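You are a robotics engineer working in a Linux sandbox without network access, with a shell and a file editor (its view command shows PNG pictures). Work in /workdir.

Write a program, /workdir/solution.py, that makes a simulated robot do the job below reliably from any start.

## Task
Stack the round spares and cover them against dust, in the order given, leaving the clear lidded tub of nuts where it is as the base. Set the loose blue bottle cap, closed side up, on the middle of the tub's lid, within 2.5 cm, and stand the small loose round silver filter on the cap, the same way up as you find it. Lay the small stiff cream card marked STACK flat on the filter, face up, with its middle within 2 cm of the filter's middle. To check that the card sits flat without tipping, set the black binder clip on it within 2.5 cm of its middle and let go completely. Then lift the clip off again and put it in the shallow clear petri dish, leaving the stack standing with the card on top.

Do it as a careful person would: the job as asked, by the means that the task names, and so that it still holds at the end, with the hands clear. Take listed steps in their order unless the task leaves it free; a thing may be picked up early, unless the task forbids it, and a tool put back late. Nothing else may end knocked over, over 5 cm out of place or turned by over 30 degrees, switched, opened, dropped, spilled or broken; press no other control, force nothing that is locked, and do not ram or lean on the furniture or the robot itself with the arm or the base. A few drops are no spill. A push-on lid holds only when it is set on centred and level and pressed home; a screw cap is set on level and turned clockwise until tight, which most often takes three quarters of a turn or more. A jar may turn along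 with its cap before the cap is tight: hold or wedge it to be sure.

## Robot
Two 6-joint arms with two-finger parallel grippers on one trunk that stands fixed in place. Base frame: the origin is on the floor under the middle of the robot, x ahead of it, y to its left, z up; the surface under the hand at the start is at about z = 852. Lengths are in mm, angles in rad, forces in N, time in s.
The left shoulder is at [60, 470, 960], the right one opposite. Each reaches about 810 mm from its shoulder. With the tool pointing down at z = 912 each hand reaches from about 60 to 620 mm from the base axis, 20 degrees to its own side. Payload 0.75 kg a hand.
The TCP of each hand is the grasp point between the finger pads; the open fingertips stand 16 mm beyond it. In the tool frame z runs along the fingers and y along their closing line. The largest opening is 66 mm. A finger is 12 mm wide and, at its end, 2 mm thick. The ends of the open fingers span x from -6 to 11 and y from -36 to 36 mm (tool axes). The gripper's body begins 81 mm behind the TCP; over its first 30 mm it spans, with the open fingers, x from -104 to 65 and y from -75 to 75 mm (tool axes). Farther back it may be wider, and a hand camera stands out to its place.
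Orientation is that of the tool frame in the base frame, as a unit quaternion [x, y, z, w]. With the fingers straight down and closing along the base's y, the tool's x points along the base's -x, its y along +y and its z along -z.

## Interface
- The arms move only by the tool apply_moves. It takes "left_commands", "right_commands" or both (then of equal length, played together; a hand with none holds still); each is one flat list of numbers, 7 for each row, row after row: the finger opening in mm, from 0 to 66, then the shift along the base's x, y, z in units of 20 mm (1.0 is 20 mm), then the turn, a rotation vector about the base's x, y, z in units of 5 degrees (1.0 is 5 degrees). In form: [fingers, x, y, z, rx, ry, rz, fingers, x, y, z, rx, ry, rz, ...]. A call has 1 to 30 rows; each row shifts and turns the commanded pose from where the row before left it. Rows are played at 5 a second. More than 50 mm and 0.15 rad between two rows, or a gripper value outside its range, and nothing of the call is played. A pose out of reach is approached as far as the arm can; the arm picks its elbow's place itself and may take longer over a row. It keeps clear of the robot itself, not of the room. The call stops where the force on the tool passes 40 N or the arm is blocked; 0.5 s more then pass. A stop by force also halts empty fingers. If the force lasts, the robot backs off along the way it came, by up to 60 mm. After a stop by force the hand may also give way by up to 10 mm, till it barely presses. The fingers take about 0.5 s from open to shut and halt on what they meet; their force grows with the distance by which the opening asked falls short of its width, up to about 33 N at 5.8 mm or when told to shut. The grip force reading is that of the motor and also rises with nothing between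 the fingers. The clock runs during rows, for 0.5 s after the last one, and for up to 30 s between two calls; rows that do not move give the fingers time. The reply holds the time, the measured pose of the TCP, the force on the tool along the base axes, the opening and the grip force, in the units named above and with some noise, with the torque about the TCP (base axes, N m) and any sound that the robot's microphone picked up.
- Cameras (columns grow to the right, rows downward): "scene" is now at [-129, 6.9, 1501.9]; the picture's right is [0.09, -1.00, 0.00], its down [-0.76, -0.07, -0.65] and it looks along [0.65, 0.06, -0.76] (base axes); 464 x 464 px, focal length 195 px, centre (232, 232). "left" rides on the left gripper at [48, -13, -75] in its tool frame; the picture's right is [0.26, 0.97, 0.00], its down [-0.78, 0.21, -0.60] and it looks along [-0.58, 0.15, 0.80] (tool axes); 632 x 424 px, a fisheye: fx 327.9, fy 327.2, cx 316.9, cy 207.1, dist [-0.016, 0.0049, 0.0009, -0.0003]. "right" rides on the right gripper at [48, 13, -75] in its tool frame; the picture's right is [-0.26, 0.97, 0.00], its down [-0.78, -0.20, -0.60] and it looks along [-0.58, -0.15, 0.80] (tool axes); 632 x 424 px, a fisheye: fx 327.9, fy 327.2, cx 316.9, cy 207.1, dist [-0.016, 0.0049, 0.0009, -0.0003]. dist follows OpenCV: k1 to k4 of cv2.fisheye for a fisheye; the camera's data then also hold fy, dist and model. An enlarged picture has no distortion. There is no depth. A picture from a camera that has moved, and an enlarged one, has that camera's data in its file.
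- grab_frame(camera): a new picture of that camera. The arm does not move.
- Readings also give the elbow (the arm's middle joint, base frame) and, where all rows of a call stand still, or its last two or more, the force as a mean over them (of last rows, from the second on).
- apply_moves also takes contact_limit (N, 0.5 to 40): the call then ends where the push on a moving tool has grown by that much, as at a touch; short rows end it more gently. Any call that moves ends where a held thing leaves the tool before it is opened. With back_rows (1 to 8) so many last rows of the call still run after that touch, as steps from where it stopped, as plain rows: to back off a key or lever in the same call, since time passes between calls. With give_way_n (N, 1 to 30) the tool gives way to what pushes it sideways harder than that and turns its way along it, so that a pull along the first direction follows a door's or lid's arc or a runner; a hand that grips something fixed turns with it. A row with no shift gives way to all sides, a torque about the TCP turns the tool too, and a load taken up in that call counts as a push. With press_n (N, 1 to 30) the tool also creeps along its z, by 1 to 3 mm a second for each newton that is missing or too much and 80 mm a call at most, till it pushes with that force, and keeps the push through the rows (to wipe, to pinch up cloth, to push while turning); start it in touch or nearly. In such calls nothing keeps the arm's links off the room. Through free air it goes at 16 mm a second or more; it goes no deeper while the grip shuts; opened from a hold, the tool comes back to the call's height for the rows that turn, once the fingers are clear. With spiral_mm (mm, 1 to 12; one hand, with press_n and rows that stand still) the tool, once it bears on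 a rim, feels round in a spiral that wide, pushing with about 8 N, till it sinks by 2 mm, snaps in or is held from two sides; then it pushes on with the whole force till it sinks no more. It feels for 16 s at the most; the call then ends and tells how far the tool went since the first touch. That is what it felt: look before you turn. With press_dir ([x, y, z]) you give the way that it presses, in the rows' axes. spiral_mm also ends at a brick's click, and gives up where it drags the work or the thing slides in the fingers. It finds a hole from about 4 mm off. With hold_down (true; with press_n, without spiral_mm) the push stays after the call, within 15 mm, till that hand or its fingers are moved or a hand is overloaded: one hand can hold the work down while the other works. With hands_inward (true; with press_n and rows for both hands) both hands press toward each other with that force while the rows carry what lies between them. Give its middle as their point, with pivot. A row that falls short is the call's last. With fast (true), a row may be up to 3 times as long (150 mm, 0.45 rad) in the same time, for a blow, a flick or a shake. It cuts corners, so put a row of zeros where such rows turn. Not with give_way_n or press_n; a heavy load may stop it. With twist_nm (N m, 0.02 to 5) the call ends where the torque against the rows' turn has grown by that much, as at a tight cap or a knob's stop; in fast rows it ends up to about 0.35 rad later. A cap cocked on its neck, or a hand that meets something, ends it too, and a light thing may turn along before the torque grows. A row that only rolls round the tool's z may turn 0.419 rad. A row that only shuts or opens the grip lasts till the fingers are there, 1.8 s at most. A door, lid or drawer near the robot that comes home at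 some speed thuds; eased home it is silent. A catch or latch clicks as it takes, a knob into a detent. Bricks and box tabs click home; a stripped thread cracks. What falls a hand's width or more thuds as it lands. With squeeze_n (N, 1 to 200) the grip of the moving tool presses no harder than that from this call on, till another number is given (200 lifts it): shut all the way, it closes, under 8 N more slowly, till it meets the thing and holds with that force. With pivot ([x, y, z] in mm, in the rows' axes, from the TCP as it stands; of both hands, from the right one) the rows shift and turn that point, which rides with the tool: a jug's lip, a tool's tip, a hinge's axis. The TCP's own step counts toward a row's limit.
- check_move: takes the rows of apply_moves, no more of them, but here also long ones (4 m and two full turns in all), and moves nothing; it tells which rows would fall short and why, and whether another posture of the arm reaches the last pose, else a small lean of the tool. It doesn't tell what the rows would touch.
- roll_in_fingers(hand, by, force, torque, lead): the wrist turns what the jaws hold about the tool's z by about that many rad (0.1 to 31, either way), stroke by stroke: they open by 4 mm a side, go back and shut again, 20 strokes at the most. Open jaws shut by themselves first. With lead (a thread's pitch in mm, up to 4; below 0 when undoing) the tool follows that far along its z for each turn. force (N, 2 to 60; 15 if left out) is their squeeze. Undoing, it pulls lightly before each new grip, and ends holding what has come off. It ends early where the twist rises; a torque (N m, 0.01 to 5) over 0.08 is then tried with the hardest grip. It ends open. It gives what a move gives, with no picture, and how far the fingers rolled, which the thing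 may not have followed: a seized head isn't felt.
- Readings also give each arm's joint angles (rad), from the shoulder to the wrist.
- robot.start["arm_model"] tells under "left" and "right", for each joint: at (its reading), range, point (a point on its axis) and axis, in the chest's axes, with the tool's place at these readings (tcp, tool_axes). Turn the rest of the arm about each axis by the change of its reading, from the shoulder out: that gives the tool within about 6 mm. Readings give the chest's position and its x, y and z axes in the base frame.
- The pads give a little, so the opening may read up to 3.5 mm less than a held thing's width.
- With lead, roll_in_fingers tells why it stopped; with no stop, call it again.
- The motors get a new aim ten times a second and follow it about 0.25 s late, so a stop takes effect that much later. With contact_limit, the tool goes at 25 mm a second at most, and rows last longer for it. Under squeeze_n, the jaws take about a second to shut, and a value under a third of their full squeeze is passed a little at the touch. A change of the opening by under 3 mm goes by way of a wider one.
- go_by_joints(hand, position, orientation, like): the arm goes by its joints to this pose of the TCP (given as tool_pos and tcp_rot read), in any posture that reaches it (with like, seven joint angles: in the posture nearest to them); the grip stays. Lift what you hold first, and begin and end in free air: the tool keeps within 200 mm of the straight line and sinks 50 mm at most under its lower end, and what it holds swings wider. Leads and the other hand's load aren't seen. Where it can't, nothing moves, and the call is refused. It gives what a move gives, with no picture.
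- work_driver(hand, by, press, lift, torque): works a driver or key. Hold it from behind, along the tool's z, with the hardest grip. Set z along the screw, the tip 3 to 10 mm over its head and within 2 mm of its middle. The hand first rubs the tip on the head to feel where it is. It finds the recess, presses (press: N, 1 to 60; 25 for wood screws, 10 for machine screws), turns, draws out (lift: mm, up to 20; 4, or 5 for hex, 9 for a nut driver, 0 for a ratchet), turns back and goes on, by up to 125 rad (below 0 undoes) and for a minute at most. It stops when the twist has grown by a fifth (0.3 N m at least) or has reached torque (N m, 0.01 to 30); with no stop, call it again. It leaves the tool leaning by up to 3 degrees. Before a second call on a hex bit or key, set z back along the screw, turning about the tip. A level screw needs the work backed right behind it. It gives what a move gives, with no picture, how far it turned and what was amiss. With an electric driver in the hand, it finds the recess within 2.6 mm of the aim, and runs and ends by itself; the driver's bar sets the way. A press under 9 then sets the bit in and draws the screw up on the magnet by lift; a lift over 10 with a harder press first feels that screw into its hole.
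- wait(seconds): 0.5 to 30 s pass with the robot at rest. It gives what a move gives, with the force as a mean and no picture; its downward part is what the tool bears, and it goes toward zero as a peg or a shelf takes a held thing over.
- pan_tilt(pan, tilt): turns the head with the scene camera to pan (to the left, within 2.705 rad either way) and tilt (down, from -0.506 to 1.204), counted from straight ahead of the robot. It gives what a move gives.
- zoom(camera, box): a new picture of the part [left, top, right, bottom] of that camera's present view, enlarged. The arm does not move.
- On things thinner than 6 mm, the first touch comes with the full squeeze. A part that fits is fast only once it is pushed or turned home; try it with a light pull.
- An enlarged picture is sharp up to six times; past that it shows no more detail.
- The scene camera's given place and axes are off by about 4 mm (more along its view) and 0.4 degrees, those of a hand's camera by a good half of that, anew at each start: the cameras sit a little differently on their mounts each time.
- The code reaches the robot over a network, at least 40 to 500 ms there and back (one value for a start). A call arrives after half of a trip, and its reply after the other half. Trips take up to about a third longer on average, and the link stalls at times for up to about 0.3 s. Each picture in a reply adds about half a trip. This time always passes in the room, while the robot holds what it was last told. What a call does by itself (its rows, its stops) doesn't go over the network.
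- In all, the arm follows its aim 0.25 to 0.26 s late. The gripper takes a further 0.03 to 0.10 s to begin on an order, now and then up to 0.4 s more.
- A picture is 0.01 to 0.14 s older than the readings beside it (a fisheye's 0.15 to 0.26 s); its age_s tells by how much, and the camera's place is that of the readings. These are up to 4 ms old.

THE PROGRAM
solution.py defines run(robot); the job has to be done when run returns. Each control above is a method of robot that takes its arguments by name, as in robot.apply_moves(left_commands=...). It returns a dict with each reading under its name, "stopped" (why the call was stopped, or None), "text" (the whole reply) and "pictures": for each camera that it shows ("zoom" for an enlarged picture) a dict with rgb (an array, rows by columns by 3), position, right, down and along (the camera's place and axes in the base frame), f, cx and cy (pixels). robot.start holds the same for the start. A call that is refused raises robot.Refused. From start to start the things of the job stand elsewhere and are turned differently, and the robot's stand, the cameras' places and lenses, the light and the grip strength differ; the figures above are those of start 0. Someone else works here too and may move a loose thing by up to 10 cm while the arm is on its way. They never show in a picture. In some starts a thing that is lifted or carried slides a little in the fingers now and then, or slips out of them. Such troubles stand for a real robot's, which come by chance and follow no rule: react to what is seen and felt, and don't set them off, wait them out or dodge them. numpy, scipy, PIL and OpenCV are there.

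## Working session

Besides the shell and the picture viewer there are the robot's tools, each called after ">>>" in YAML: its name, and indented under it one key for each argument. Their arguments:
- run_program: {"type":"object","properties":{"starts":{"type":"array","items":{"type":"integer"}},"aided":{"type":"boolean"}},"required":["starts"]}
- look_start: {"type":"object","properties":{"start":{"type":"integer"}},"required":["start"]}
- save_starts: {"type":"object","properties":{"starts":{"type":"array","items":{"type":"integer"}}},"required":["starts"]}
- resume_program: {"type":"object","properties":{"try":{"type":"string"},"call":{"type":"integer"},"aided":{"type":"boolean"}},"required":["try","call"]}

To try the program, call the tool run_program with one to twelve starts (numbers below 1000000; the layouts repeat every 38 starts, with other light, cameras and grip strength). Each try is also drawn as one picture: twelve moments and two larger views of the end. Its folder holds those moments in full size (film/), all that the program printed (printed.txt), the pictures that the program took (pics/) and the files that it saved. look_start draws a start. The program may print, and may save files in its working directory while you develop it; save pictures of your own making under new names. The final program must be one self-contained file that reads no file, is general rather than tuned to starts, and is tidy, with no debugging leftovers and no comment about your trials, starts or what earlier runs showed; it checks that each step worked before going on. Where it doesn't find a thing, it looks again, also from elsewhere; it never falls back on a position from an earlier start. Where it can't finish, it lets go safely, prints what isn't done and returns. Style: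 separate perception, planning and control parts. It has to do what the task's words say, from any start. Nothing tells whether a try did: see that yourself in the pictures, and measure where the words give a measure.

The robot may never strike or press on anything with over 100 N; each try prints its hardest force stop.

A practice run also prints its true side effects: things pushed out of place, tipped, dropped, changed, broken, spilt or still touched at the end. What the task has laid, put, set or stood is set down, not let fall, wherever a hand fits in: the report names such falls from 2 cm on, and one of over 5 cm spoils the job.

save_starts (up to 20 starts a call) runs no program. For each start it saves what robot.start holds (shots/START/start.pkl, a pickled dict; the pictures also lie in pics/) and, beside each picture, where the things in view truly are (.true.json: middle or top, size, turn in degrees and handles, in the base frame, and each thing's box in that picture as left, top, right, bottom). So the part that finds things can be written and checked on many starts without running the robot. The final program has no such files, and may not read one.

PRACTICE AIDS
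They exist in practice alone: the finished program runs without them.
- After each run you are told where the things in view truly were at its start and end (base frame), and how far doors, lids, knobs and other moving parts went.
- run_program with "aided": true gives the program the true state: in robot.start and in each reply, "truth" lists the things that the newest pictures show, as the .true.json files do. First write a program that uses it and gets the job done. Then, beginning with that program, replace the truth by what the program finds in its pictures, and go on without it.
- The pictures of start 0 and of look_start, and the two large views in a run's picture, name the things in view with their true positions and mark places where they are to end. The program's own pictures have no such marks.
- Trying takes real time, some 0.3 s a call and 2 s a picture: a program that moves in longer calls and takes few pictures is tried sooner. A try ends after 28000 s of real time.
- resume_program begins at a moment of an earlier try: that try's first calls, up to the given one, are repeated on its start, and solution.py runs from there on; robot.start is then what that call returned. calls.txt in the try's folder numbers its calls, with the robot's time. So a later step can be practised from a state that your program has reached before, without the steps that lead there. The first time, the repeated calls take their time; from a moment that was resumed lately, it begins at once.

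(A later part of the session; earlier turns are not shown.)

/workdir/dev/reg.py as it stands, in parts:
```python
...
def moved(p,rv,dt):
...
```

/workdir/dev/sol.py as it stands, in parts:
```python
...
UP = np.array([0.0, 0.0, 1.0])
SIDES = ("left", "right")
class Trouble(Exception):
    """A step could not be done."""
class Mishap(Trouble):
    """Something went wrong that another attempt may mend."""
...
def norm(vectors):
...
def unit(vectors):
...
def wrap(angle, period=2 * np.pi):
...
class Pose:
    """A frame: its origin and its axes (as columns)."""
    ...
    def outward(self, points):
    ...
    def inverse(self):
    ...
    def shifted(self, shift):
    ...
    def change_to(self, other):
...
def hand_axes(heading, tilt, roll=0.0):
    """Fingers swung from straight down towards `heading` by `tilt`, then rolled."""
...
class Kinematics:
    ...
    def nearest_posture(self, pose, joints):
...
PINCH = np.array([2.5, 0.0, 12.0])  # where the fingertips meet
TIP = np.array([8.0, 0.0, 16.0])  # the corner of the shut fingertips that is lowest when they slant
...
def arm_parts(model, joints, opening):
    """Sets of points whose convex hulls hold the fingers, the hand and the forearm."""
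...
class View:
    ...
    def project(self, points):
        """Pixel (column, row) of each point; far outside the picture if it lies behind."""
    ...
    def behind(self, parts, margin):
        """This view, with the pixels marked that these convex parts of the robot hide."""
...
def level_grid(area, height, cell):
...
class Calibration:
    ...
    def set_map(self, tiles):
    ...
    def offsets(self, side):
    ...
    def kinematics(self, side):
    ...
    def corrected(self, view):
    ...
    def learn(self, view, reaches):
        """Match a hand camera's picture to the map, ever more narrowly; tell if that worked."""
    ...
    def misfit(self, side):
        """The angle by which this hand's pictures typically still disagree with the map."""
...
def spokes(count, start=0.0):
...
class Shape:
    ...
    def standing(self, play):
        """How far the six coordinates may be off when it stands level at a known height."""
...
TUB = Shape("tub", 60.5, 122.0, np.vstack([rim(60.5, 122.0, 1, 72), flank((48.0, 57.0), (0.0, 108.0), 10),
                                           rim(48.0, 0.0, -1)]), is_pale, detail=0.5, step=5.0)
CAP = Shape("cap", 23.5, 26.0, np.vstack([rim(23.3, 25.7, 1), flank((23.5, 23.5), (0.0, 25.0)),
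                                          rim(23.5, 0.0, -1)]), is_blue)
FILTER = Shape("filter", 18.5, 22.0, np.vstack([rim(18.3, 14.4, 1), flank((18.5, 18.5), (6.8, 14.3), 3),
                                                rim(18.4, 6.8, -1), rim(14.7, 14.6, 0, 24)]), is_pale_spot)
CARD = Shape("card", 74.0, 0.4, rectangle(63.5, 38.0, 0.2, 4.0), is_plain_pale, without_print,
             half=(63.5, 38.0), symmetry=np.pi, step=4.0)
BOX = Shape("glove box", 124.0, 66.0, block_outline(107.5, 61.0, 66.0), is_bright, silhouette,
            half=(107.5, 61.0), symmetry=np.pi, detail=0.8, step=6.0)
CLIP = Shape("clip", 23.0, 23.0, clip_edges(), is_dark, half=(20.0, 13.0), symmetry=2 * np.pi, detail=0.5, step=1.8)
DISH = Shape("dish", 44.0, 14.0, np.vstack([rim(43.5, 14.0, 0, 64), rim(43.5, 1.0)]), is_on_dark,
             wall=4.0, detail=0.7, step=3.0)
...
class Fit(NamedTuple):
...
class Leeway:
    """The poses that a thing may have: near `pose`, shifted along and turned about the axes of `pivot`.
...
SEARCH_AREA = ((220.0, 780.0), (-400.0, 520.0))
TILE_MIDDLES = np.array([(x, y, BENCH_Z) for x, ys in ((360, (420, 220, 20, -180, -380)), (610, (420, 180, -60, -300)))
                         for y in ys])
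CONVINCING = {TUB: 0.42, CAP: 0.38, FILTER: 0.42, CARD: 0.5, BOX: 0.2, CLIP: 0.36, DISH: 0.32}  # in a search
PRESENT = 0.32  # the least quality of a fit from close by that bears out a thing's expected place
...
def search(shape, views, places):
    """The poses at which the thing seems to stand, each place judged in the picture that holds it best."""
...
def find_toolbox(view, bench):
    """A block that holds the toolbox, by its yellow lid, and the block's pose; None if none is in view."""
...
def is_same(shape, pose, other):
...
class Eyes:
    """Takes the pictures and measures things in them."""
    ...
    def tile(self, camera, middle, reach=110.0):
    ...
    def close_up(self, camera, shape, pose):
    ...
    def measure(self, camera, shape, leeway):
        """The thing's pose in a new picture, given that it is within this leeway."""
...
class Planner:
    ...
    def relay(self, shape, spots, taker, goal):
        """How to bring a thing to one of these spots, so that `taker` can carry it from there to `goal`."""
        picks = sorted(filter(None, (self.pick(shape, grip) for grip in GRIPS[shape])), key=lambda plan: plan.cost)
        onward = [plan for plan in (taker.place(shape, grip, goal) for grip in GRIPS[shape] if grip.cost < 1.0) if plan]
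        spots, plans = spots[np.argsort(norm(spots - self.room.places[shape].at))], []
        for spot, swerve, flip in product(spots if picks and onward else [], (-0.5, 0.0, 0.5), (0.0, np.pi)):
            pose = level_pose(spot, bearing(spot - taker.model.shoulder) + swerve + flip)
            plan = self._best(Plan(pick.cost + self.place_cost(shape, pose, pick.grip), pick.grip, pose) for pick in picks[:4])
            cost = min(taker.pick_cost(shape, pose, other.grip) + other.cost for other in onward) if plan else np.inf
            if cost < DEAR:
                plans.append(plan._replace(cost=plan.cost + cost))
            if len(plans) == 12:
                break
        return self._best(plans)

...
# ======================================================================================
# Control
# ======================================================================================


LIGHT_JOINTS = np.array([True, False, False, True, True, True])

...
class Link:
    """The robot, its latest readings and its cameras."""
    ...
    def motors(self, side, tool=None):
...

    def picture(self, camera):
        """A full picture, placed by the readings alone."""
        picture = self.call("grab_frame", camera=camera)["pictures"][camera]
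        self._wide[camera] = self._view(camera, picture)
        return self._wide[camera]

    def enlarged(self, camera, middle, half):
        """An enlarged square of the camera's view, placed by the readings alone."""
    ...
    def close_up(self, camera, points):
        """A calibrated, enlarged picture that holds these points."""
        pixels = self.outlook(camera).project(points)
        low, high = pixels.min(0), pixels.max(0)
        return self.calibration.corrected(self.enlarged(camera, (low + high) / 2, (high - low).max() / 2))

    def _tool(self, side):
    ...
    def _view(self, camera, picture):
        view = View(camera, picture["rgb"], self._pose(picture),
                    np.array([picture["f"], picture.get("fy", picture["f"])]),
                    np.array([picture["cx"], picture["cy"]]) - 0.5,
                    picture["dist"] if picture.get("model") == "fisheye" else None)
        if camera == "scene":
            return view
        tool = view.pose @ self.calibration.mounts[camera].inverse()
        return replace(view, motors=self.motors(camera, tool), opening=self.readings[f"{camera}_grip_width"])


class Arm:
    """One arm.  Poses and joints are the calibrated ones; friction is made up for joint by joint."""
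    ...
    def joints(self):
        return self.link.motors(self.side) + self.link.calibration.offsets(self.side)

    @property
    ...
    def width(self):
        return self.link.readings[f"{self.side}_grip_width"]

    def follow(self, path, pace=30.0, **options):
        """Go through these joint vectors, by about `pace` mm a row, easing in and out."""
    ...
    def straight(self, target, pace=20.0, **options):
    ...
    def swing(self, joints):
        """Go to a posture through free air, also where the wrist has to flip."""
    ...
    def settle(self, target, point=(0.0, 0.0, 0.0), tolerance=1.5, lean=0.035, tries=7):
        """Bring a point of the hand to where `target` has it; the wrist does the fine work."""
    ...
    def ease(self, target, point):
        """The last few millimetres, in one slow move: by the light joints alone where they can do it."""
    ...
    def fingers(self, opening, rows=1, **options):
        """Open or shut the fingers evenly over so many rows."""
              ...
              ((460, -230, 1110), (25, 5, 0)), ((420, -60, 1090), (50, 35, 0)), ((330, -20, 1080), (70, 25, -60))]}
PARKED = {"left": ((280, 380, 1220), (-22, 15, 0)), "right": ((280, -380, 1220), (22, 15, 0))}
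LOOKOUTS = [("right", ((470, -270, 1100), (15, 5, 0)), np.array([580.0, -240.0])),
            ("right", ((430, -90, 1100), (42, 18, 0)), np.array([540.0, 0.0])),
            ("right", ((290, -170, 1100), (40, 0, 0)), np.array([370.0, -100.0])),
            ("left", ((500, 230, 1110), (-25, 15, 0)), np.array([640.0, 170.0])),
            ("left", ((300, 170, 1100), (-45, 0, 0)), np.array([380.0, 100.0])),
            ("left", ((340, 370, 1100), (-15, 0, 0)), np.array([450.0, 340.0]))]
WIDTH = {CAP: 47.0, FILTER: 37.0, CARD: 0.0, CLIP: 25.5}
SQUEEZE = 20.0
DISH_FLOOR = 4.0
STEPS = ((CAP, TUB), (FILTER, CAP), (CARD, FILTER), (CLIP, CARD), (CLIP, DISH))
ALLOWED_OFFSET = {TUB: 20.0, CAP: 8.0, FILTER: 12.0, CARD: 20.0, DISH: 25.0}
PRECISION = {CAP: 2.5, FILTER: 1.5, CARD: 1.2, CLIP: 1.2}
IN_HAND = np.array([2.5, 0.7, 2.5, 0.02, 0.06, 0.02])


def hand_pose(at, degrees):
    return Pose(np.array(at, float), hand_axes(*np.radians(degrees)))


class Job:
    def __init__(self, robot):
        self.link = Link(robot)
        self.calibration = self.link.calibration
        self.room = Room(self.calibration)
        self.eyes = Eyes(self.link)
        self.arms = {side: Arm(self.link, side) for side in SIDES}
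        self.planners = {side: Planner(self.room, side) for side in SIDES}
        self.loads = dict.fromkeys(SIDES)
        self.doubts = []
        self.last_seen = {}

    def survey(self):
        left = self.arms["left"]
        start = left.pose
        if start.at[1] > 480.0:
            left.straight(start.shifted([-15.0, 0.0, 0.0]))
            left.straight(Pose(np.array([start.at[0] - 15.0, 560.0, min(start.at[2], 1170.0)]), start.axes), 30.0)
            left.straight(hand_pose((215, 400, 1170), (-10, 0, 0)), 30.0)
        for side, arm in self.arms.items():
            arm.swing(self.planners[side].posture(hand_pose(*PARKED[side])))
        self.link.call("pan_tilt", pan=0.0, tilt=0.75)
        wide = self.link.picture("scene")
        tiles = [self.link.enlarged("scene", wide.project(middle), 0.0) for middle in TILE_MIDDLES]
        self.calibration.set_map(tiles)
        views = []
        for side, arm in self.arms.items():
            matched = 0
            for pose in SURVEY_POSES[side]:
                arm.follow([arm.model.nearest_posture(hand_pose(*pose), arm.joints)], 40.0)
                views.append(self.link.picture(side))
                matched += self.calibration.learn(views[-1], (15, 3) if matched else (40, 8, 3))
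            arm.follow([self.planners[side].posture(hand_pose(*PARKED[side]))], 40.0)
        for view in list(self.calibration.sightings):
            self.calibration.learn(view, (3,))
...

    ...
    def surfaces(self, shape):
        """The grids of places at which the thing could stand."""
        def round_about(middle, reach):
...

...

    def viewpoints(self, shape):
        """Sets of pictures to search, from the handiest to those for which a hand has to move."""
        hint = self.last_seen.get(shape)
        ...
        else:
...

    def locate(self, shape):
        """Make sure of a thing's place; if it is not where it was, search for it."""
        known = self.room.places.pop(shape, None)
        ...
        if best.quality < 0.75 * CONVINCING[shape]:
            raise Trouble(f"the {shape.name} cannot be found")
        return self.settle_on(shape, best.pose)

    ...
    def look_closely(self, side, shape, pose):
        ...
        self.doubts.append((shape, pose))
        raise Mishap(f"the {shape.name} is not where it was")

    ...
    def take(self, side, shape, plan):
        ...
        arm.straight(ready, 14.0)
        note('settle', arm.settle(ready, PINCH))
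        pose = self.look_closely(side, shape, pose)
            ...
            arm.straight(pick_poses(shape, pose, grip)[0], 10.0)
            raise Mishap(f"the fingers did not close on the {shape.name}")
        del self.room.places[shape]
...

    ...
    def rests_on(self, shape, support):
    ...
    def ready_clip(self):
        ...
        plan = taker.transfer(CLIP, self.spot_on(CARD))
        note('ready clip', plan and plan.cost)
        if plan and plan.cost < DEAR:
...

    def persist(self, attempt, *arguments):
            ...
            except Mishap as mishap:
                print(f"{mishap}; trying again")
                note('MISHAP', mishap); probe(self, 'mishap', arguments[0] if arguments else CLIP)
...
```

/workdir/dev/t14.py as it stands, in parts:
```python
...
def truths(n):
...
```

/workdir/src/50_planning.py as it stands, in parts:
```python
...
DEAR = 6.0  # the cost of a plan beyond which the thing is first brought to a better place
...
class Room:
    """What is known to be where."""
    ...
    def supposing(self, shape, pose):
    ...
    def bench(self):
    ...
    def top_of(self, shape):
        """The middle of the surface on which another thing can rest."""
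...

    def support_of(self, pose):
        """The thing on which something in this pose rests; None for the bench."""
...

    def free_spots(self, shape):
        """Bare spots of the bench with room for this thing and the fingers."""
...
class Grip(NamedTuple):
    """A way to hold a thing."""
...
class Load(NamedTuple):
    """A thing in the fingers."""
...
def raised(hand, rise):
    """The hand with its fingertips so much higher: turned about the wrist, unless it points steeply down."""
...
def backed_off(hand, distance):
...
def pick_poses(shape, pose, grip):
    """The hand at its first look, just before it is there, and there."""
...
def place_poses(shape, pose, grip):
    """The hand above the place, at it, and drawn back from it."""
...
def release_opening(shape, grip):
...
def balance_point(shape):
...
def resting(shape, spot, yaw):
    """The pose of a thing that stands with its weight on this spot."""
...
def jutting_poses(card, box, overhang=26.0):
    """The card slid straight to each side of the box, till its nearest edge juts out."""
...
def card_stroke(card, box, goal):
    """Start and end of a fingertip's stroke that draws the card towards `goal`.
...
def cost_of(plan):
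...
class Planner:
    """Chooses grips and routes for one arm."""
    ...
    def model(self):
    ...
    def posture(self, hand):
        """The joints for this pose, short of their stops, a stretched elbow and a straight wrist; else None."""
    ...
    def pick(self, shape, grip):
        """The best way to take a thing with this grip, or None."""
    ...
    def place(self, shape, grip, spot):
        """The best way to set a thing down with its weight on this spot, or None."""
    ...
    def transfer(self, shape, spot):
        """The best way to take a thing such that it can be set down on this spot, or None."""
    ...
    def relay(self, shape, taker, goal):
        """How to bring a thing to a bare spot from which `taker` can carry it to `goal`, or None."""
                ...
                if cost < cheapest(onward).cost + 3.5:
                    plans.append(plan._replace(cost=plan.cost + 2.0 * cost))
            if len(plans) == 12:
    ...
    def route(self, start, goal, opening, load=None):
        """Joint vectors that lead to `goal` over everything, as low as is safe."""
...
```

```bash
cd /workdir && python3 - <<'EOF'
import re
p='src/60_control.py'; s=open(p).read()
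s=s.replace('''# Control
# ======================================================================================


LIGHT''','''# Control
# ======================================================================================

LIGHT''')
s=s.replace('''    def picture(self, camera):
        """A full picture''','''    def joints(self, side):
        return self.motors(side) + self.calibration.offsets(side)

    def width(self, side):
        return self.readings[f"{side}_grip_width"]

    def picture(self, camera):
        """A full picture''')
s=s.replace('''        return self.calibration.corrected(self.enlarged(camera, (low + high) / 2, (high - low).max() / 2))
''','''        view = self.calibration.corrected(self.enlarged(camera, (low + high) / 2, (high - low).max() / 2))
        if camera != "scene":
            return view
        arms = [arm_parts(self.calibration.kinematics(side), self.joints(side), self.width(side)) for side in SIDES]
        return view.behind(sum(arms, []), 0.006)
''')
s=s.replace('''opening=self.readings[f"{camera}_grip_width"])''','''opening=self.width(camera))''')
s=s.replace('''        return self.link.motors(self.side) + self.link.calibration.offsets(self.side)
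''','''        return self.link.joints(self.side)
''')
s=s.replace('''        return self.link.readings[f"{self.side}_grip_width"]
''','''        return self.link.width(self.side)
''')
s+='''

PARKED = {"left": ((280, 380, 1220), (-22, 15, 0)), "right": ((280, -380, 1220), (22, 15, 0))}


def hand_pose(at, degrees):
    """The hand at this place, with this heading, tilt and roll."""
    return Pose(np.array(at, float), hand_axes(*np.radians(degrees)))


class Mover:
    """Both arms, what they hold, and their ways through the room."""

    def __init__(self, link, room):
        self.arms = {side: Arm(link, side) for side in SIDES}
        self.planners = {side: Planner(room, side) for side in SIDES}
        self.loads = dict.fromkeys(SIDES)
        self.exits = {}  # where a hand that is close round a thing has to go before anywhere else

    def unfold(self):
        """Park the arms from where they start, high over the things, which are not known yet."""
        left = self.arms["left"]
        start = left.pose
        if start.at[1] > 480.0:
            left.straight(start.shifted([-15.0, 0.0, 0.0]))
            left.straight(Pose(np.array([start.at[0] - 15.0, 560.0, min(start.at[2], 1170.0)]), start.axes), 30.0)
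            left.straight(hand_pose((215, 400, 1170), (-10, 0, 0)), 30.0)
        for side, arm in self.arms.items():
            arm.swing(self.planners[side].posture(hand_pose(*PARKED[side])))

    def fly(self, side, hand):
        """The shortest way to a pose, from high up to high up."""
        arm = self.arms[side]
        arm.follow([arm.model.nearest_posture(hand, arm.joints)], 40.0)

    def travel(self, side, hand):
        """A way to a pose that keeps clear of the things."""
        arm, planner, load = self.arms[side], self.planners[side], self.loads[side]
        if side in self.exits:
            arm.straight(self.exits.pop(side), 7.0)
        goal = planner.posture(hand)
        if goal is None:
            raise Mishap(f"{hand.at.round()} is out of the {side} hand's reach")
        if np.abs(goal - arm.joints).max() > 0.06:
            arm.follow(planner.route(arm.joints, goal, arm.width, load), 32.0 if load else 44.0)

    def park(self, side):
        self.travel(side, hand_pose(*PARKED[side]))
'''
open(p,'w').write(s)

p='src/50_planning.py'; s=open(p).read()
a=s.index('    def support_of(self, pose):'); b=s.index('    def free_spots')
s=s[:a]+'''    def rests_on(self, pose, support, within):
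        offset = pose.at - self.top_of(support)
        return abs(offset[2]) < 4.5 and norm(offset[:2]) < within

    def support_of(self, pose):
        """The thing on which something in this pose rests; None for the bench."""
        return max((shape for shape in self.places if self.rests_on(pose, shape, shape.radius)),
                   key=lambda shape: self.top_of(shape)[2], default=None)

'''+s[b:]
s=s.replace("plans.append(plan._replace(cost=plan.cost + 2.0 * cost))","plans.append(plan._replace(cost=plan.cost + cost))")
open(p,'w').write(s)
EOF
cat > src/70_scout.py <<'EOF'
# ======================================================================================
# Keeping track of the things
# ======================================================================================

SURVEY_POSES = {
    "left": [((350, 270, 1090), (-35, 0, 0)), ((330, 330, 1060), (-10, 15, 45)), ((400, 180, 1070), (-65, 20, -40)),
             ((500, 300, 1080), (-25, 30, 0)), ((420, 40, 1100), (-35, 45, 60)), ((380, 60, 1090), (-80, 35, -50)),
             ((300, 200, 1060), (-50, 5, 0))],
    "right": [((320, -170, 1090), (50, 0, 0)), ((340, -80, 1070), (65, 15, 40)), ((330, -130, 1060), (25, 20, -45)),
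              ((460, -230, 1110), (25, 5, 0)), ((420, -60, 1090), (50, 35, 0)), ((330, -20, 1080), (70, 25, -60))]}
LOOKOUTS = [  # a hand, its pose, and the middle of the part of the bench that it sees from there
    ("right", ((470, -270, 1100), (15, 5, 0)), (580.0, -240.0)),
    ("right", ((430, -90, 1100), (42, 18, 0)), (540.0, 0.0)),
    ("right", ((290, -170, 1100), (40, 0, 0)), (370.0, -100.0)),
    ("left", ((500, 230, 1110), (-25, 15, 0)), (640.0, 170.0)),
    ("left", ((300, 170, 1100), (-45, 0, 0)), (380.0, 100.0)),
    ("left", ((340, 370, 1100), (-15, 0, 0)), (450.0, 340.0))]
HOLDERS = {CAP: (TUB,), FILTER: (TUB, CAP), CARD: (FILTER,), CLIP: (TUB, CARD, DISH, BOX)}
IN_HAND = np.array([3.0, 0.7, 3.0, 0.02, 0.1, 0.02])  # how a thing may have shifted in the fingers
CARD_IN_HAND = np.array([4.0, 0.3, 4.0, 0.03, 0.08, 0.02])


class Scout:
    """Finds out what is where, with whichever camera can tell."""

    def __init__(self, link, room, mover):
        self.link, self.room, self.mover = link, room, mover
        self.eyes = Eyes(link)
        self.tiles = []
        self.last_seen = {}
        self.screened = set()  # the things that only a hand's camera could find
        self.doubts = []  # things, and poses in which they seemed to be but were not met

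    def survey(self):
        """Map the bench, and calibrate the arms and the cameras on that map."""
        calibration = self.link.calibration
        self.link.call("pan_tilt", pan=0.0, tilt=0.75)
        wide = self.link.picture("scene")
        tiles = [self.link.enlarged("scene", wide.project(middle), 0.0) for middle in TILE_MIDDLES]
        calibration.set_map(tiles)
        for side in SIDES:
            matched = 0
            for pose in SURVEY_POSES[side]:
                self.mover.fly(side, hand_pose(*pose))
                matched += calibration.learn(self.link.picture(side), (15, 3) if matched else (40, 8, 3))
            self.mover.fly(side, hand_pose(*PARKED[side]))
        for view in list(calibration.sightings):
            calibration.learn(view, (3,))
        note('misfit', [round(calibration.misfit(side), 4) for side in SIDES], len(calibration.sightings))  # dev
        if max(map(calibration.misfit, SIDES)) > 0.01:
            raise Trouble("the cameras could not be calibrated")
        self.tiles = [calibration.corrected(view) for view in tiles]
        toolbox = find_toolbox(calibration.corrected(wide), self.room.bench)
        if toolbox:
            self.record(*toolbox)

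    def record(self, shape, pose):
        self.room.places[shape], self.last_seen[shape] = pose, pose.at
        self.screened.discard(shape)

    def doubt(self, shape):
        self.doubts.append((shape, self.room.places[shape]))
        self.screened.discard(shape)

    def locate(self, shape):
        """Make sure of a thing's place; if it is not where it was, search for it."""
        if shape in self.screened and shape in self.room.places:
            return
        known = self.room.places.pop(shape, None)
        if known:
            pose = self.remeasure("scene", shape, known)
            if pose:
                return self.record(shape, pose)
            support = self.room.support_of(known)
            if support and shape is not CARD:
                self.locate(support)
        self._search(shape)

    def remeasure(self, camera, shape, pose):
        """The thing's pose as this camera has it, if that is near the one expected; else None."""
        if camera == "scene":
            fit = self.eyes.measure(camera, shape, Leeway(pose, shape.standing(3.5)))
            note('scene', shape.name, fit.quality, fit.pose.at - pose.at, np.degrees(wrap(fit.pose.yaw - pose.yaw)))  # dev
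            return fit.pose if self._belief(shape, fit) > 0.8 * CONVINCING[shape] else None
        play, depth = (3.5, 3.5) if self.mover.arms[camera].pose.axes[2, 2] > -0.3 else (2.5, 1.5)
        fit = self.eyes.measure(camera, shape, Leeway(pose, shape.standing(play) + np.r_[depth * UP, 0.0, 0.0, 0.0]))
        note('close', shape.name, fit.quality, fit.pose.at - pose.at, np.degrees(wrap(fit.pose.yaw - pose.yaw)))  # dev
        return fit.pose if fit.quality > PRESENT else None

    def confirm(self, camera, shape, pose):
        """The same; it is a mishap if the thing seems to be gone, unless a search has led back to this place."""
        seen, known = self.remeasure(camera, shape, pose), self.room.places[shape]
        if seen or self._doubted(shape, known) or (shape is not CLIP and self.remeasure("scene", shape, known)):
            return seen or pose
        self.doubt(shape)
        raise Mishap(f"the {shape.name} is not where it was")

    def grip_seen(self, side, offset):
        """The hand's pose in the frame of the thing that it holds, or None if that is not seen there.

        The hand's camera sees the card edge on, so that is left to the scene camera, to which the
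        hand seems `offset` short of its readings."""
        shape, grip, _ = self.mover.loads[side]
        hand = self.mover.arms[side].pose
        camera, spread, least = side, IN_HAND, PRESENT
        if shape is CARD:
            hand, camera, spread, least = hand.shifted(-offset), "scene", CARD_IN_HAND, 0.45
        pose = hand @ grip.hand.inverse()
        self.last_seen[shape] = np.r_[pose.at[:2], self.room.bench]
        for widening in (1.0, 2.5):
            fit = self.eyes.measure(camera, shape, Leeway(pose, widening * spread, hand @ Pose(PINCH)))
            note('held', shape.name, fit.quality, pose.change_to(fit.pose)[:3], np.degrees(pose.change_to(fit.pose)[3:] @ hand.axes), self.mover.arms[side].width)  # dev
            if fit.quality > least + 0.03 * (widening - 1.0):
                return fit.pose.inverse() @ hand
        return None

    def _doubted(self, shape, pose):
        return sum(other is shape and is_same(shape, pose, place) for other, place in self.doubts)

    def _belief(self, shape, fit):
        return fit.quality - 0.15 * self._doubted(shape, fit.pose)

    def _search(self, shape):
        best, camera = Fit(None, 0.0), None
        for views in self._viewpoints(shape):
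            fits = [Fit(fit.pose, self._belief(shape, fit))
                    for places in self._surfaces(shape) for fit in search(shape, views, places)]
            note('search', shape.name, views[0].camera, [(round(f.quality, 2), f.pose.at.round().tolist()) for f in sorted(fits, key=lambda f: -f.quality)[:3]])  # dev
            for fit in fits:
                if fit.quality > best.quality:
                    best, camera = fit, views[0].camera
            if best.quality > CONVINCING[shape]:
                break
        if best.quality < CONVINCING[shape] * (0.7 if shape in (CLIP, DISH, BOX) else 1.0):
            raise Trouble(f"the {shape.name} cannot be found")
        self.record(shape, best.pose)
        if camera != "scene":
            self.screened.add(shape)

    def _surfaces(self, shape):
        """The grids of places at which the thing could stand."""
        def round_about(middle, reach):
            places = level_grid([(value - reach, value + reach) for value in middle[:2]], middle[2], shape.step)
            return places[norm(places - middle) < reach]

        if shape is BOX:
            return [round_about(np.r_[self.room.places[CARD].at[:2], self.room.bench], 120.0)]
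        level = self.room.bench + (BOX.height if shape is CARD else 0.0)
        holders = [holder for holder in HOLDERS.get(shape, ()) if holder in self.room.places and shape in self.last_seen]
        return ([level_grid(SEARCH_AREA, level, shape.step).reshape(-1, 3)]
                + [round_about(self.room.top_of(holder), holder.radius) for holder in holders])

    def _viewpoints(self, shape):
        """Sets of pictures to search, from the handiest to those for which a hand has to move."""
        hint = self.last_seen.get(shape)
        if shape is BOX:
            hint = self.room.places[CARD].at - BOX.height / 2 * UP
        if hint is None:
            yield self.tiles
            hint = self.room.places[BOX].at + [150.0, 0.0, 0.0] if BOX in self.room.places else TILE_MIDDLES.mean(0)
        else:
            yield [self.eyes.tile("scene", hint, min(150.0 + shape.radius, 210.0))]
            yield [self.eyes.tile("scene", middle) for middle in TILE_MIDDLES]
        for side, pose, middle in sorted(LOOKOUTS, key=lambda lookout: norm(lookout[2] - hint[:2])):
            if not self.mover.loads[side]:
                self.mover.travel(side, hand_pose(*pose))
                spots = np.r_[middle, self.room.bench] + 75.0 * spokes(4, 0.5)
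                views = [self.eyes.tile(side, spot, 100.0) for spot in spots]
                self.mover.park(side)
                yield views
EOF
cat > src/80_handler.py <<'EOF'
# ======================================================================================
# Handling the things
# ======================================================================================

SQUEEZE = 20.0
WIDTH = {CAP: (42.0, 52.0), FILTER: (32.0, 42.0), CARD: (-5.0, 5.0), CLIP: (22.5, 28.0)}  # as read, when held well
HOVER = {CAP: 9.0, FILTER: 9.0, CARD: 12.0, CLIP: 9.0}  # the height of the last look before it is set down
PRECISION = {CAP: 2.5, FILTER: 1.5, CARD: 1.2, CLIP: 1.2}


class Handler:
    """Takes things, sets them down and slides the card, watching how each goes."""

    def __init__(self, room, mover, scout):
        self.room, self.mover, self.scout = room, mover, scout

    def take(self, side, shape, plan):
        arm, grip = self.mover.arms[side], plan.grip
        pose = self._reach_for(side, shape, plan)
        hand = (pose @ grip.yielding).inverse() @ arm.pose
        if shape is CLIP:
            arm.ease(raised(arm.pose, -2.0), PINCH)
        arm.fingers(0.0, 6 if shape is CARD else 1, squeeze_n=SQUEEZE)
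        note('width', arm.width)  # dev
        if not self._holds(side, shape):
            self.scout.doubt(shape)
            arm.fingers(grip.opening)
            raise Mishap(f"the fingers did not close on the {shape.name}")
        centred = hand @ Pose(np.array([0.0, hand.inward(grip.hand.at)[1], 0.0]))
        self.mover.loads[side] = Load(shape, Grip(centred, grip.opening), pose)
        del self.room.places[shape], self.mover.exits[side]
        arm.ease(raised(arm.pose, 8.0), PINCH)
        arm.straight(backed_off(arm.pose, 20.0).shifted(20.0 * UP), 10.0)
        probe('lifted', shape)  # dev
        self._check_load(side)

    def set_down(self, side, pose, landmark=None):
        """Set the load down in this pose, as seen beside a landmark that is close to it."""
        arm, (shape, grip, _) = self.mover.arms[side], self.mover.loads[side]
        offset, balance = np.zeros(3), balance_point(shape)
        self.mover.travel(side, place_poses(shape, pose, grip)[0])
        if landmark:
            mark = self.room.places[landmark]
            offset = self.scout.confirm(side, landmark, mark).at - mark.at
        grip = self._check_load(side, offset)
        miss = arm.settle(raised(pose.shifted(offset) @ grip.hand, HOVER[shape]), grip.hand.inward(balance),
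                          PRECISION[shape])
        note('settle', miss)  # dev
        if landmark:
            offset = (self.scout.remeasure(side, landmark, mark.shifted(offset)) or mark.shifted(offset)).at - mark.at
        grip = self._check_load(side, offset)
        target = raised(pose.shifted(offset) @ grip.hand, -0.7)
        arm.ease(target, grip.hand.inward(balance))
        note('eased', arm.pose.outward(grip.hand.inward(balance)) - target.outward(grip.hand.inward(balance)))  # dev
        probe('down', shape)  # dev
        reached = arm.pose @ grip.hand.inverse()
        self.mover.loads[side], self.mover.exits[side] = None, place_poses(shape, reached, grip)[2]
        self.scout.record(shape, resting(shape, pose.outward(balance), reached.yaw))
        arm.fingers(release_opening(shape, grip))

    def put_back(self, side):
        """Set the load down where it came from, or else on a bare spot nearby."""
        shape, grip, origin = self.mover.loads[side]
        spots = self.room.free_spots(shape)
        for spot in [origin.outward(balance_point(shape)), *spots[np.argsort(norm(spots - origin.at))][:30]]:
            plan = self.mover.planners[side].place(shape, grip, spot)
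            if plan:
                return self.set_down(side, plan.pose)
        raise Trouble(f"there is no place to put the {shape.name} down")

    def stroke(self, side, hand, shift):
        """Press on the card with the shut fingers in this pose, and draw them along."""
        arm = self.mover.arms[side]
        arm.fingers(0.0, squeeze_n=SQUEEZE)
        self.mover.travel(side, raised(hand, 30.0))
        arm.settle(raised(hand, 9.0), TIP, 3.0)
        arm.ease(raised(hand, -5.0), TIP)
        note('pressed', arm.pose.outward(TIP) - hand.outward(TIP), shift)  # dev
        arm.straight(arm.pose.shifted(shift), 5.0)
        note('dragged', arm.pose.outward(TIP) - hand.outward(TIP))  # dev
        arm.ease(raised(arm.pose, 30.0), TIP)

    def _reach_for(self, side, shape, plan):
        """Bring the open fingers round a thing; gives its pose as last seen."""
        arm, grip = self.mover.arms[side], plan.grip
        camera = "scene" if shape is CARD else side
        if arm.opening != grip.opening:
            arm.fingers(grip.opening)
        self.mover.travel(side, pick_poses(shape, plan.pose, grip)[0])
        pose = self.scout.confirm(camera, shape, plan.pose)
        self.mover.exits[side], ready, _ = pick_poses(shape, pose, grip)
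        arm.straight(ready, 14.0)
        miss = arm.settle(ready, PINCH)
        note('settle', miss)  # dev
        pose = self.scout.remeasure(camera, shape, pose) or pose
        hand = pick_poses(shape, pose, grip)[2]
        arm.ease(hand, PINCH)
        note('eased', arm.pose.outward(PINCH) - hand.outward(PINCH))  # dev
        if shape is CLIP:
            arm.settle(hand, PINCH, 1.5, tries=2)
            note('trimmed', arm.pose.outward(PINCH) - hand.outward(PINCH))  # dev
        return pose

    def _holds(self, side, shape):
        return WIDTH[shape][0] < self.mover.arms[side].width < WIDTH[shape][1]

    def _check_load(self, side, offset=0.0):
        """Make sure that the load is still in the fingers; gives the grip as it is now."""
        load = self.mover.loads[side]
        hand = self.scout.grip_seen(side, offset)
        if self.mover.arms[side].width < WIDTH[load.shape][0] - 8.0 or (load.shape is CARD and hand is None):
            self.mover.loads[side] = None
            raise Mishap(f"the {load.shape.name} has slipped out of the fingers")
        if hand:
            self.mover.loads[side] = load._replace(grip=load.grip._replace(hand=hand))
        return self.mover.loads[side].grip
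EOF
git -C /workdir status 2>/dev/null | head -1; rm src/70_job.py
cat > src/90_job.py <<'EOF'
# ======================================================================================
# The job
# ======================================================================================


class Step(NamedTuple):
    shape: Shape
    support: Shape
    within: float  # how far from the support's middle the thing may end
    landmark: Shape  # what the hand's camera aims by
    builds_on: int = None  # the earlier step that still has to hold


STEPS = (Step(CAP, TUB, 20.0, TUB),
         Step(FILTER, CAP, 8.0, CAP, 0),
         Step(CARD, FILTER, 12.0, CAP, 1),
         Step(CLIP, CARD, 20.0, CARD, 2),
         Step(CLIP, DISH, 25.0, DISH, 2),
         Step(CARD, FILTER, 15.0, CAP, 1))  # a last look at the stack
CARRIER = "left"
ROUNDS, MISHAPS = 45, 12


class Job:
    """Works through the steps in rounds, each of which begins with a look at how things stand."""

    def __init__(self, robot):
        self.link = Link(robot)
        self.room = Room(self.link.calibration)
        self.mover = Mover(self.link, self.room)
        self.scout = Scout(self.link, self.room, self.mover)
        self.handler = Handler(self.room, self.mover, self.scout)
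        self.done = 0
        self.clip_is_handy = False

    def work(self):
        self.mover.unfold()
        self.scout.survey()
        for shape in (TUB, CAP, FILTER, DISH, CARD, BOX, CLIP):
            self.scout.locate(shape)
        mishaps = 0
        for _ in range(ROUNDS):
            try:
                self._round(STEPS[self.done])
            except Mishap as mishap:
                mishaps += 1
                note('MISHAP', mishap); probe('mishap', STEPS[self.done].shape)  # dev
                if mishaps == MISHAPS:
                    raise
                print(f"{mishap}; trying again")
            if self.done == len(STEPS):
                return
        raise Trouble("the attempts have run out")

    def give_up(self):
        """Put down what the hands hold, and take them out of the way."""
        for side in SIDES:
            try:
                if self.mover.loads[side]:
                    self.handler.put_back(side)
                self.mover.park(side)
            except Trouble as trouble:
                print(f"The {side} hand could not be cleared: {trouble}")

    def _round(self, step):
        for side in SIDES:
            load = self.mover.loads[side]
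            if load and (side, load.shape) != (CARRIER, step.shape):
                self.handler.put_back(side)
            self.mover.park(side)
        if not self.mover.loads[CARRIER] and self._holds(step):
            note('DONE', step.shape.name, step.support.name); probe('done', step.shape)  # dev
            self.done += 1
        elif step.builds_on is not None and not self._holds(STEPS[step.builds_on]):
            self.done = step.builds_on
        elif step.shape is CARD and not self.clip_is_handy:
            self._ready_clip()
        else:
            self._bring(step)

    def _holds(self, step):
        self.scout.locate(step.shape)
        return step.support in self.room.places and self.room.rests_on(self.room.places[step.shape], step.support,
                                                                       step.within)

    def _spot_on(self, support):
        """Where a thing's weight is to rest on this support."""
        if support is CARD:
            return self.room.top_of(FILTER) + CARD.height * UP
        top = self.room.top_of(support)
        if support is TUB:  # a far tub is used a little on its near side
            inward = (self.mover.planners[CARRIER].model.shoulder - top) * [1.0, 1.0, 0.0]
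            return top + unit(inward) * np.clip(norm(inward) - 690.0, 0.0, 14.0)
        return top

    def _bring(self, step):
        shape, planner = step.shape, self.mover.planners[CARRIER]
        if step.support in (TUB, DISH):
            self.scout.locate(step.support)
        spot = self._spot_on(step.support)
        if not self.mover.loads[CARRIER]:
            if shape is CARD and self.room.support_of(self.room.places[CARD]) is not FILTER:
                self.scout.locate(BOX)
            plan = planner.transfer(shape, spot)
            note('plan', shape.name, cost_of(plan))  # dev
            if self._make_handy(shape, planner, spot, cost_of(plan)):
                return
            if plan is None:
                raise Trouble(f"no hand can bring the {shape.name} to the {step.support.name}")
            self.handler.take(CARRIER, shape, plan)
        plan = planner.place(shape, self.mover.loads[CARRIER].grip, spot)
        note('place', shape.name, cost_of(plan))  # dev
        if plan is None:
            self.handler.put_back(CARRIER)
            raise Mishap(f"the {shape.name} could not be set on the {step.support.name} as it was held")
        self.handler.set_down(CARRIER, plan.pose, step.landmark)

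    def _ready_clip(self):
        """See to it that the clip can still be picked up when the card juts out from the stack."""
        self.scout.locate(CLIP)
        spot = self._spot_on(CARD)
        taker = Planner(self.room.supposing(replace(CARD, half=None), Pose(spot)), CARRIER)
        cost = cost_of(taker.transfer(CLIP, spot))
        note('ready clip', cost)  # dev
        self.clip_is_handy = not self._make_handy(CLIP, taker, spot, cost)

    def _make_handy(self, shape, taker, spot, cost):
        """Move a thing that `taker` can carry to `spot` only at a high cost, if that helps; tells if it was moved."""
        if cost <= DEAR:
            return False
        return self._slide_card(spot, cost) if shape is CARD else self._relay(shape, taker, spot, cost)

    def _relay(self, shape, taker, spot, cost):
        plans = {side: planner.relay(shape, taker, spot) for side, planner in self.mover.planners.items()}
        side = min(SIDES, key=lambda side: cost_of(plans[side]))
        note('relay', side, cost_of(plans[side]), plans[side] and plans[side].pose.at)  # dev
        if cost_of(plans[side]) >= cost:
            return False
        self.handler.take(side, shape, self.mover.planners[side].pick(shape, plans[side].grip))
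        self.handler.set_down(side, plans[side].pose)
        return True

    def _slide_card(self, spot, cost):
        """One stroke towards a place where the card juts out from the box far enough to be pinched."""
        card, box = self.room.places[CARD], self.room.places[BOX]
        if self.room.support_of(card) is not BOX:
            return False
        goals = [(cost_of(Planner(self.room.supposing(CARD, goal), CARRIER).transfer(CARD, spot))
                  + 1.0 + norm(goal.at - card.at) / 100.0, goal) for goal in jutting_poses(card, box)]
        note('slide', [(round(c, 1), (g.at - card.at).round()) for c, g in goals])  # dev
        for _, goal in sorted((pair for pair in goals if pair[0] < cost), key=lambda pair: pair[0]):
            start, end = card_stroke(card, box, goal)
            plans = {side: planner.stroke(start, end) for side, planner in self.mover.planners.items()}
            side = min(SIDES, key=lambda side: cost_of(plans[side]))
            if plans[side]:
                self.handler.stroke(side, plans[side].pose, end - start)
                return True
        return False


def run(robot):
    job = Job(robot)
    spy(job)  # dev
    try:
        job.work()
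        print("The stack stands with the card on top, and the clip is in the dish.")
    except Trouble as trouble:
        print(f"Stopped: {trouble}")
        note('TROUBLE', trouble)  # dev
        job.give_up()
        for step in STEPS[job.done:-1] or STEPS[-1:]:
            print(f"Not done: the {step.shape.name} on the {step.support.name}")
    finally:  # dev
        finish(job)  # dev
EOF
cat > build.py <<'EOF'
"""build.py [dev]: dev keeps the lines marked '# dev' and appends the spy."""
import glob,sys
parts=[open(f).read().strip('\n') for f in sorted(glob.glob('/workdir/src/*.py'))]
full='\n\n\n'.join(parts)+'\n'
clean=''.join(l for l in full.splitlines(True) if not l.rstrip().endswith('# dev')).replace('miss = arm.settle(','arm.settle(')
open('/workdir/dev/sol.py','w').write(clean)
out=clean if len(sys.argv)<2 else full+'\n\n'+open('/workdir/dev/x_spy.py').read()+''.join('\n\n'+open(f).read() for f in sys.argv[2:])
open('/workdir/solution.py','w').write(out)
compile(out,'solution.py','exec')
EOF
cat > dev/x_spy.py <<'EOF'
import pickle, time, json
np.set_printoptions(suppress=True,linewidth=200,precision=2)
D=np.radians
LOG=open('log.txt','a'); STATE={'views':[],'n':0}
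NAMES={'tub':'tub lid','cap':'cap','filter':'spare filter','card':'sample card','clip':'binder clip','dish':'weighing dish','glove box':'box of nitrile gloves'}
def note(*a):
    l=STATE.get('link')
    print('[%d t%.0f v%d]'%(STATE['n'],l.readings['t'] if l else 0,len(STATE['views'])-1),*[('%.2f'%x if isinstance(x,float) else x) for x in a],file=LOG,flush=True)
def conv(o):
    if isinstance(o,View): return {'__view':1,**{k:conv(v) for k,v in o.__dict__.items()}}
    if isinstance(o,Pose): return {'__pose':1,'at':o.at,'axes':o.axes}
    if isinstance(o,(list,tuple)): return [conv(x) for x in o]
    if isinstance(o,dict): return {k:conv(v) for k,v in o.items()}
    return o
def dumpviews(name,obj): pickle.dump(conv(obj),open(name,'wb'))
def spy(job):
    link=job.link; STATE['link']=link; STATE['job']=job
    link.truths={t['name']:t for t in link.robot.start.get('truth') or []}
    call=link.call
    def c(*a,**k):
        STATE['n']+=1
        r=call(*a,**k)
        for t in r.get('truth') or []: link.truths[t['name']]=t
        return r
    link.call=c
    eyes=job.scout.eyes; close=eyes.close_up
    def cu(camera,shape,pose):
        v=close(camera,shape,pose)
        STATE['views'].append({'view':v,'shape':shape.name,'pose':pose,'truth':dict(link.truths),'hand':{s:a.pose for s,a in job.mover.arms.items()},'n':STATE['n']}); return v
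    eyes.close_up=cu
def true(job,shape):
    t=job.link.truths.get(NAMES[shape.name])
    return t and (t.get('centre') or t.get('top'),t['yaw'],t.get('tilt'),t.get('foot_top_z'))
def probe(what,shape):
    job=STATE['job']
    if not job.link.truths: return
    if what!='done':
        side=[s for s in SIDES if job.mover.loads[s]]
        job.scout.eyes.close_up('scene',shape,job.room.places.get(shape) or job.mover.arms[side[0] if side else 'left'].pose)
    note('TRUE',what,*[(s.name,true(job,s)) for s in {CAP:[CAP,TUB],FILTER:[FILTER,CAP],CARD:[CARD,FILTER],CLIP:[CLIP,CARD]}[shape]])
def finish(job):
    note('cpu',time.process_time())
    dumpviews('views.pkl',{'looks':STATE['views'],'survey':job.scout.tiles,'errors':job.link.calibration.errors,'mounts':job.link.calibration.mounts,'places':{s.name:p for s,p in job.room.places.items()}})
EOF
python3 build.py dev && cat dev/t14.py dev/t15.py dev/util.py; df -h /workdir | tail -1; du -sh runs
```

```text
from t9 import *
import json
def truths(n):
    T={}
    for f in glob.glob('/workdir/shots/%d/pics/*.true.json'%n):
        t=json.load(open(f))
        for x in (t if isinstance(t,list) else t.get('things',t)): T[x['name']]=x
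    return T
def room_of(n):
    T=truths(n); cal=Calibration({}); r=Room(cal)
    if n==7: T['binder clip']={'centre':[581,-223,858],'yaw':0}
    for k,s in SH.items(): r.places[s]=true_pose(T,k)
    r.places[BOX]=r.places[CARD].shifted(np.array([0,-65,-66.]))
    return r
def desc(P,shape,plan,poses):
    if plan is None: return 'NONE'
    h=poses(shape,plan.pose,plan.grip)[2 if poses is pick_poses else 1]; a=h.axes[:,2]
    return 'c%.1f t%d off%d'%(plan.cost,round(np.degrees(np.arccos(-a[2]))),np.degrees(wrap(bearing(a)-bearing(h.at-P.model.shoulder))))
if __name__=='__main__':
  for n in [int(a) for a in sys.argv[1:]] or sorted(int(d) for d in os.listdir('/workdir/shots')):
    r=room_of(n); P=Planner(r,'left'); out=[]; t0=time.time()
    tub=r.places[TUB].at; spot=tub+122*UP; d=(P.model.shoulder-tub)*[1,1,0]; spot=spot+unit(d)*np.clip(norm(d)-690,0,14)
    for s in (CAP,FILTER,CARD,CLIP):
        plan=P.transfer(s,spot)
        pl=plan and P.place(s,plan.grip,spot)
        out.append('%s[%s | %s]'%(s.name,desc(P,s,plan,pick_poses),desc(P,s,pl,place_poses)))
        r.places[s]=pl.pose if pl else level_pose(spot); spot=spot+s.height*UP
    print(n,'%.0fs'%(time.time()-t0),*out)
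from t14 import *
rng=np.random.default_rng(0)
for n in [int(a) for a in sys.argv[1:]] or sorted(int(d) for d in os.listdir('/workdir/shots')):
    try: r=room_of(n)
    except KeyError as e: print(n,'no',e); continue
    P={s:Planner(r,s) for s in SIDES}; L=P['left']; t0=time.time()
    tub=r.places[TUB].at; spot=tub+122*UP; d=(L.model.shoulder-tub)*[1,1,0]; spot=spot+unit(d)*np.clip(norm(d)-690,0,14); out=[]
    for s in (CAP,FILTER,CARD):
        plan=L.transfer(s,spot); pl=plan and L.place(s,plan.grip,spot); out.append('%.1f'%plan.cost if plan else 'NONE')
        r.places[s]=pl.pose if pl else level_pose(spot); spot=spot+s.height*UP
    plan=L.transfer(CLIP,spot); out.append('direct '+desc(L,CLIP,plan,pick_poses))
    if plan is None or plan.cost>DEAR:
        G=level_grid(((r.places[BOX].at[0]-110,r.places[BOX].at[0]+80),(-150,200)),852,30).reshape(-1,3)
        G=G[np.min([s.distance(p.inward(G)) for s,p in r.places.items() if s is not CLIP],0)>45]
        X=[P[s].relay(CLIP,G,L,spot) for s in SIDES]
        for s,x in zip(SIDES,X): out.append('%s: %s %s'%(s[0],desc(P[s],CLIP,x,place_poses),x.pose.at[:2] if x else ''))
        x=min(filter(None,X),key=lambda p:p.cost,default=None)
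        if x: r.places[CLIP]=x.pose; plan=L.transfer(CLIP,spot); out.append('then '+desc(L,CLIP,plan,pick_poses))
    if plan:
        r.places[CLIP]=L.place(CLIP,plan.grip,spot).pose; d=L.transfer(CLIP,r.places[DISH].at+4*UP); out.append('dish '+desc(L,CLIP,d,pick_poses))
    print(n,'%.0fs'%(time.time()-t0),*out)
import sys,pickle,glob,os,time
sys.path.insert(0,'/workdir/dev')
from sol import *
np.set_printoptions(suppress=True,linewidth=200,precision=2)
def load(f):
    def conv(o):
        if isinstance(o,dict):
            if '__view' in o: return View(**{k:conv(v) for k,v in o.items() if k!='__view'})
            if '__pose' in o: return Pose(o['at'],o['axes'])
            return {k:conv(v) for k,v in o.items()}
        if isinstance(o,list): return [conv(x) for x in o]
        return o
    return conv(pickle.load(open(f,'rb')))
def ring(c,r,z,n=72):
    a=np.linspace(0,2*np.pi,n); return np.c_[c[0]+r*np.cos(a),c[1]+r*np.sin(a),np.full(n,z)]
def draw(view,lines=(),dots=(),scale=1,gamma=1,text=None):
    im=view.rgb if gamma==1 else (255*(view.rgb/255.)**gamma).astype(np.uint8)
    im=cv2.resize(im,None,fx=scale,fy=scale,interpolation=cv2.INTER_CUBIC).copy()
    for l in lines:
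        u=(view.project(l)+.5)*scale-.5; cv2.polylines(im,[(u*16).astype(np.int32)],False,(255,0,0),1,cv2.LINE_AA,4)
    for l in dots:
        for u in ((view.project(l)+.5)*scale-.5).reshape(-1,2): cv2.circle(im,(int(u[0]*16),int(u[1]*16)),12,(255,0,0),-1,cv2.LINE_AA,4)
    if text: cv2.putText(im,text,(3,14),cv2.FONT_HERSHEY_SIMPLEX,.45,(255,255,0),1,cv2.LINE_AA)
    return im
def show(ims,cols=4,size=None,out='/workdir/view/a.png'):
    if size: ims=[cv2.resize(i,(size,int(i.shape[0]*size/i.shape[1])),interpolation=cv2.INTER_AREA) for i in ims]
    h=max(i.shape[0] for i in ims); w=max(i.shape[1] for i in ims); rows=(len(ims)+cols-1)//cols
    M=np.zeros((h*rows,w*min(cols,len(ims)),3),np.uint8)
    for k,i in enumerate(ims):
        if i.ndim==2: i=np.dstack([i]*3)
        M[k//cols*h:k//cols*h+i.shape[0],k%cols*w:k%cols*w+i.shape[1]]=i
    cv2.imwrite(out,M[...,::-1])
def calib(d):
    c=Calibration(d['mounts']); c.errors=d['errors']; c.scene_pose=d['tiles'][0].pose; return c
def free_pose(cal,v):
    v=cal.corrected(v); p0=v.pose
    for reach in (8,3,3):
        s=cal._sight(v,reach)
        if s is None: return None
        own,sr=s; P=cal._spots(sr,cal.errors)
        r=least_squares(lambda x:(unit(v.pose.nudged(x).inward(P))-own).ravel()/.002,np.zeros(6),loss='soft_l1',x_scale=[1,1,1,.005,.005,.005])
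        v=replace(v,pose=v.pose.nudged(r.x))
    return p0.change_to(v.pose),len(own),np.sqrt(np.diag(np.linalg.inv(r.jac.T@r.jac)))*np.std(r.fun)
/dev/vda        252G  3.2G   78G   4% /
1.7G	runs
```

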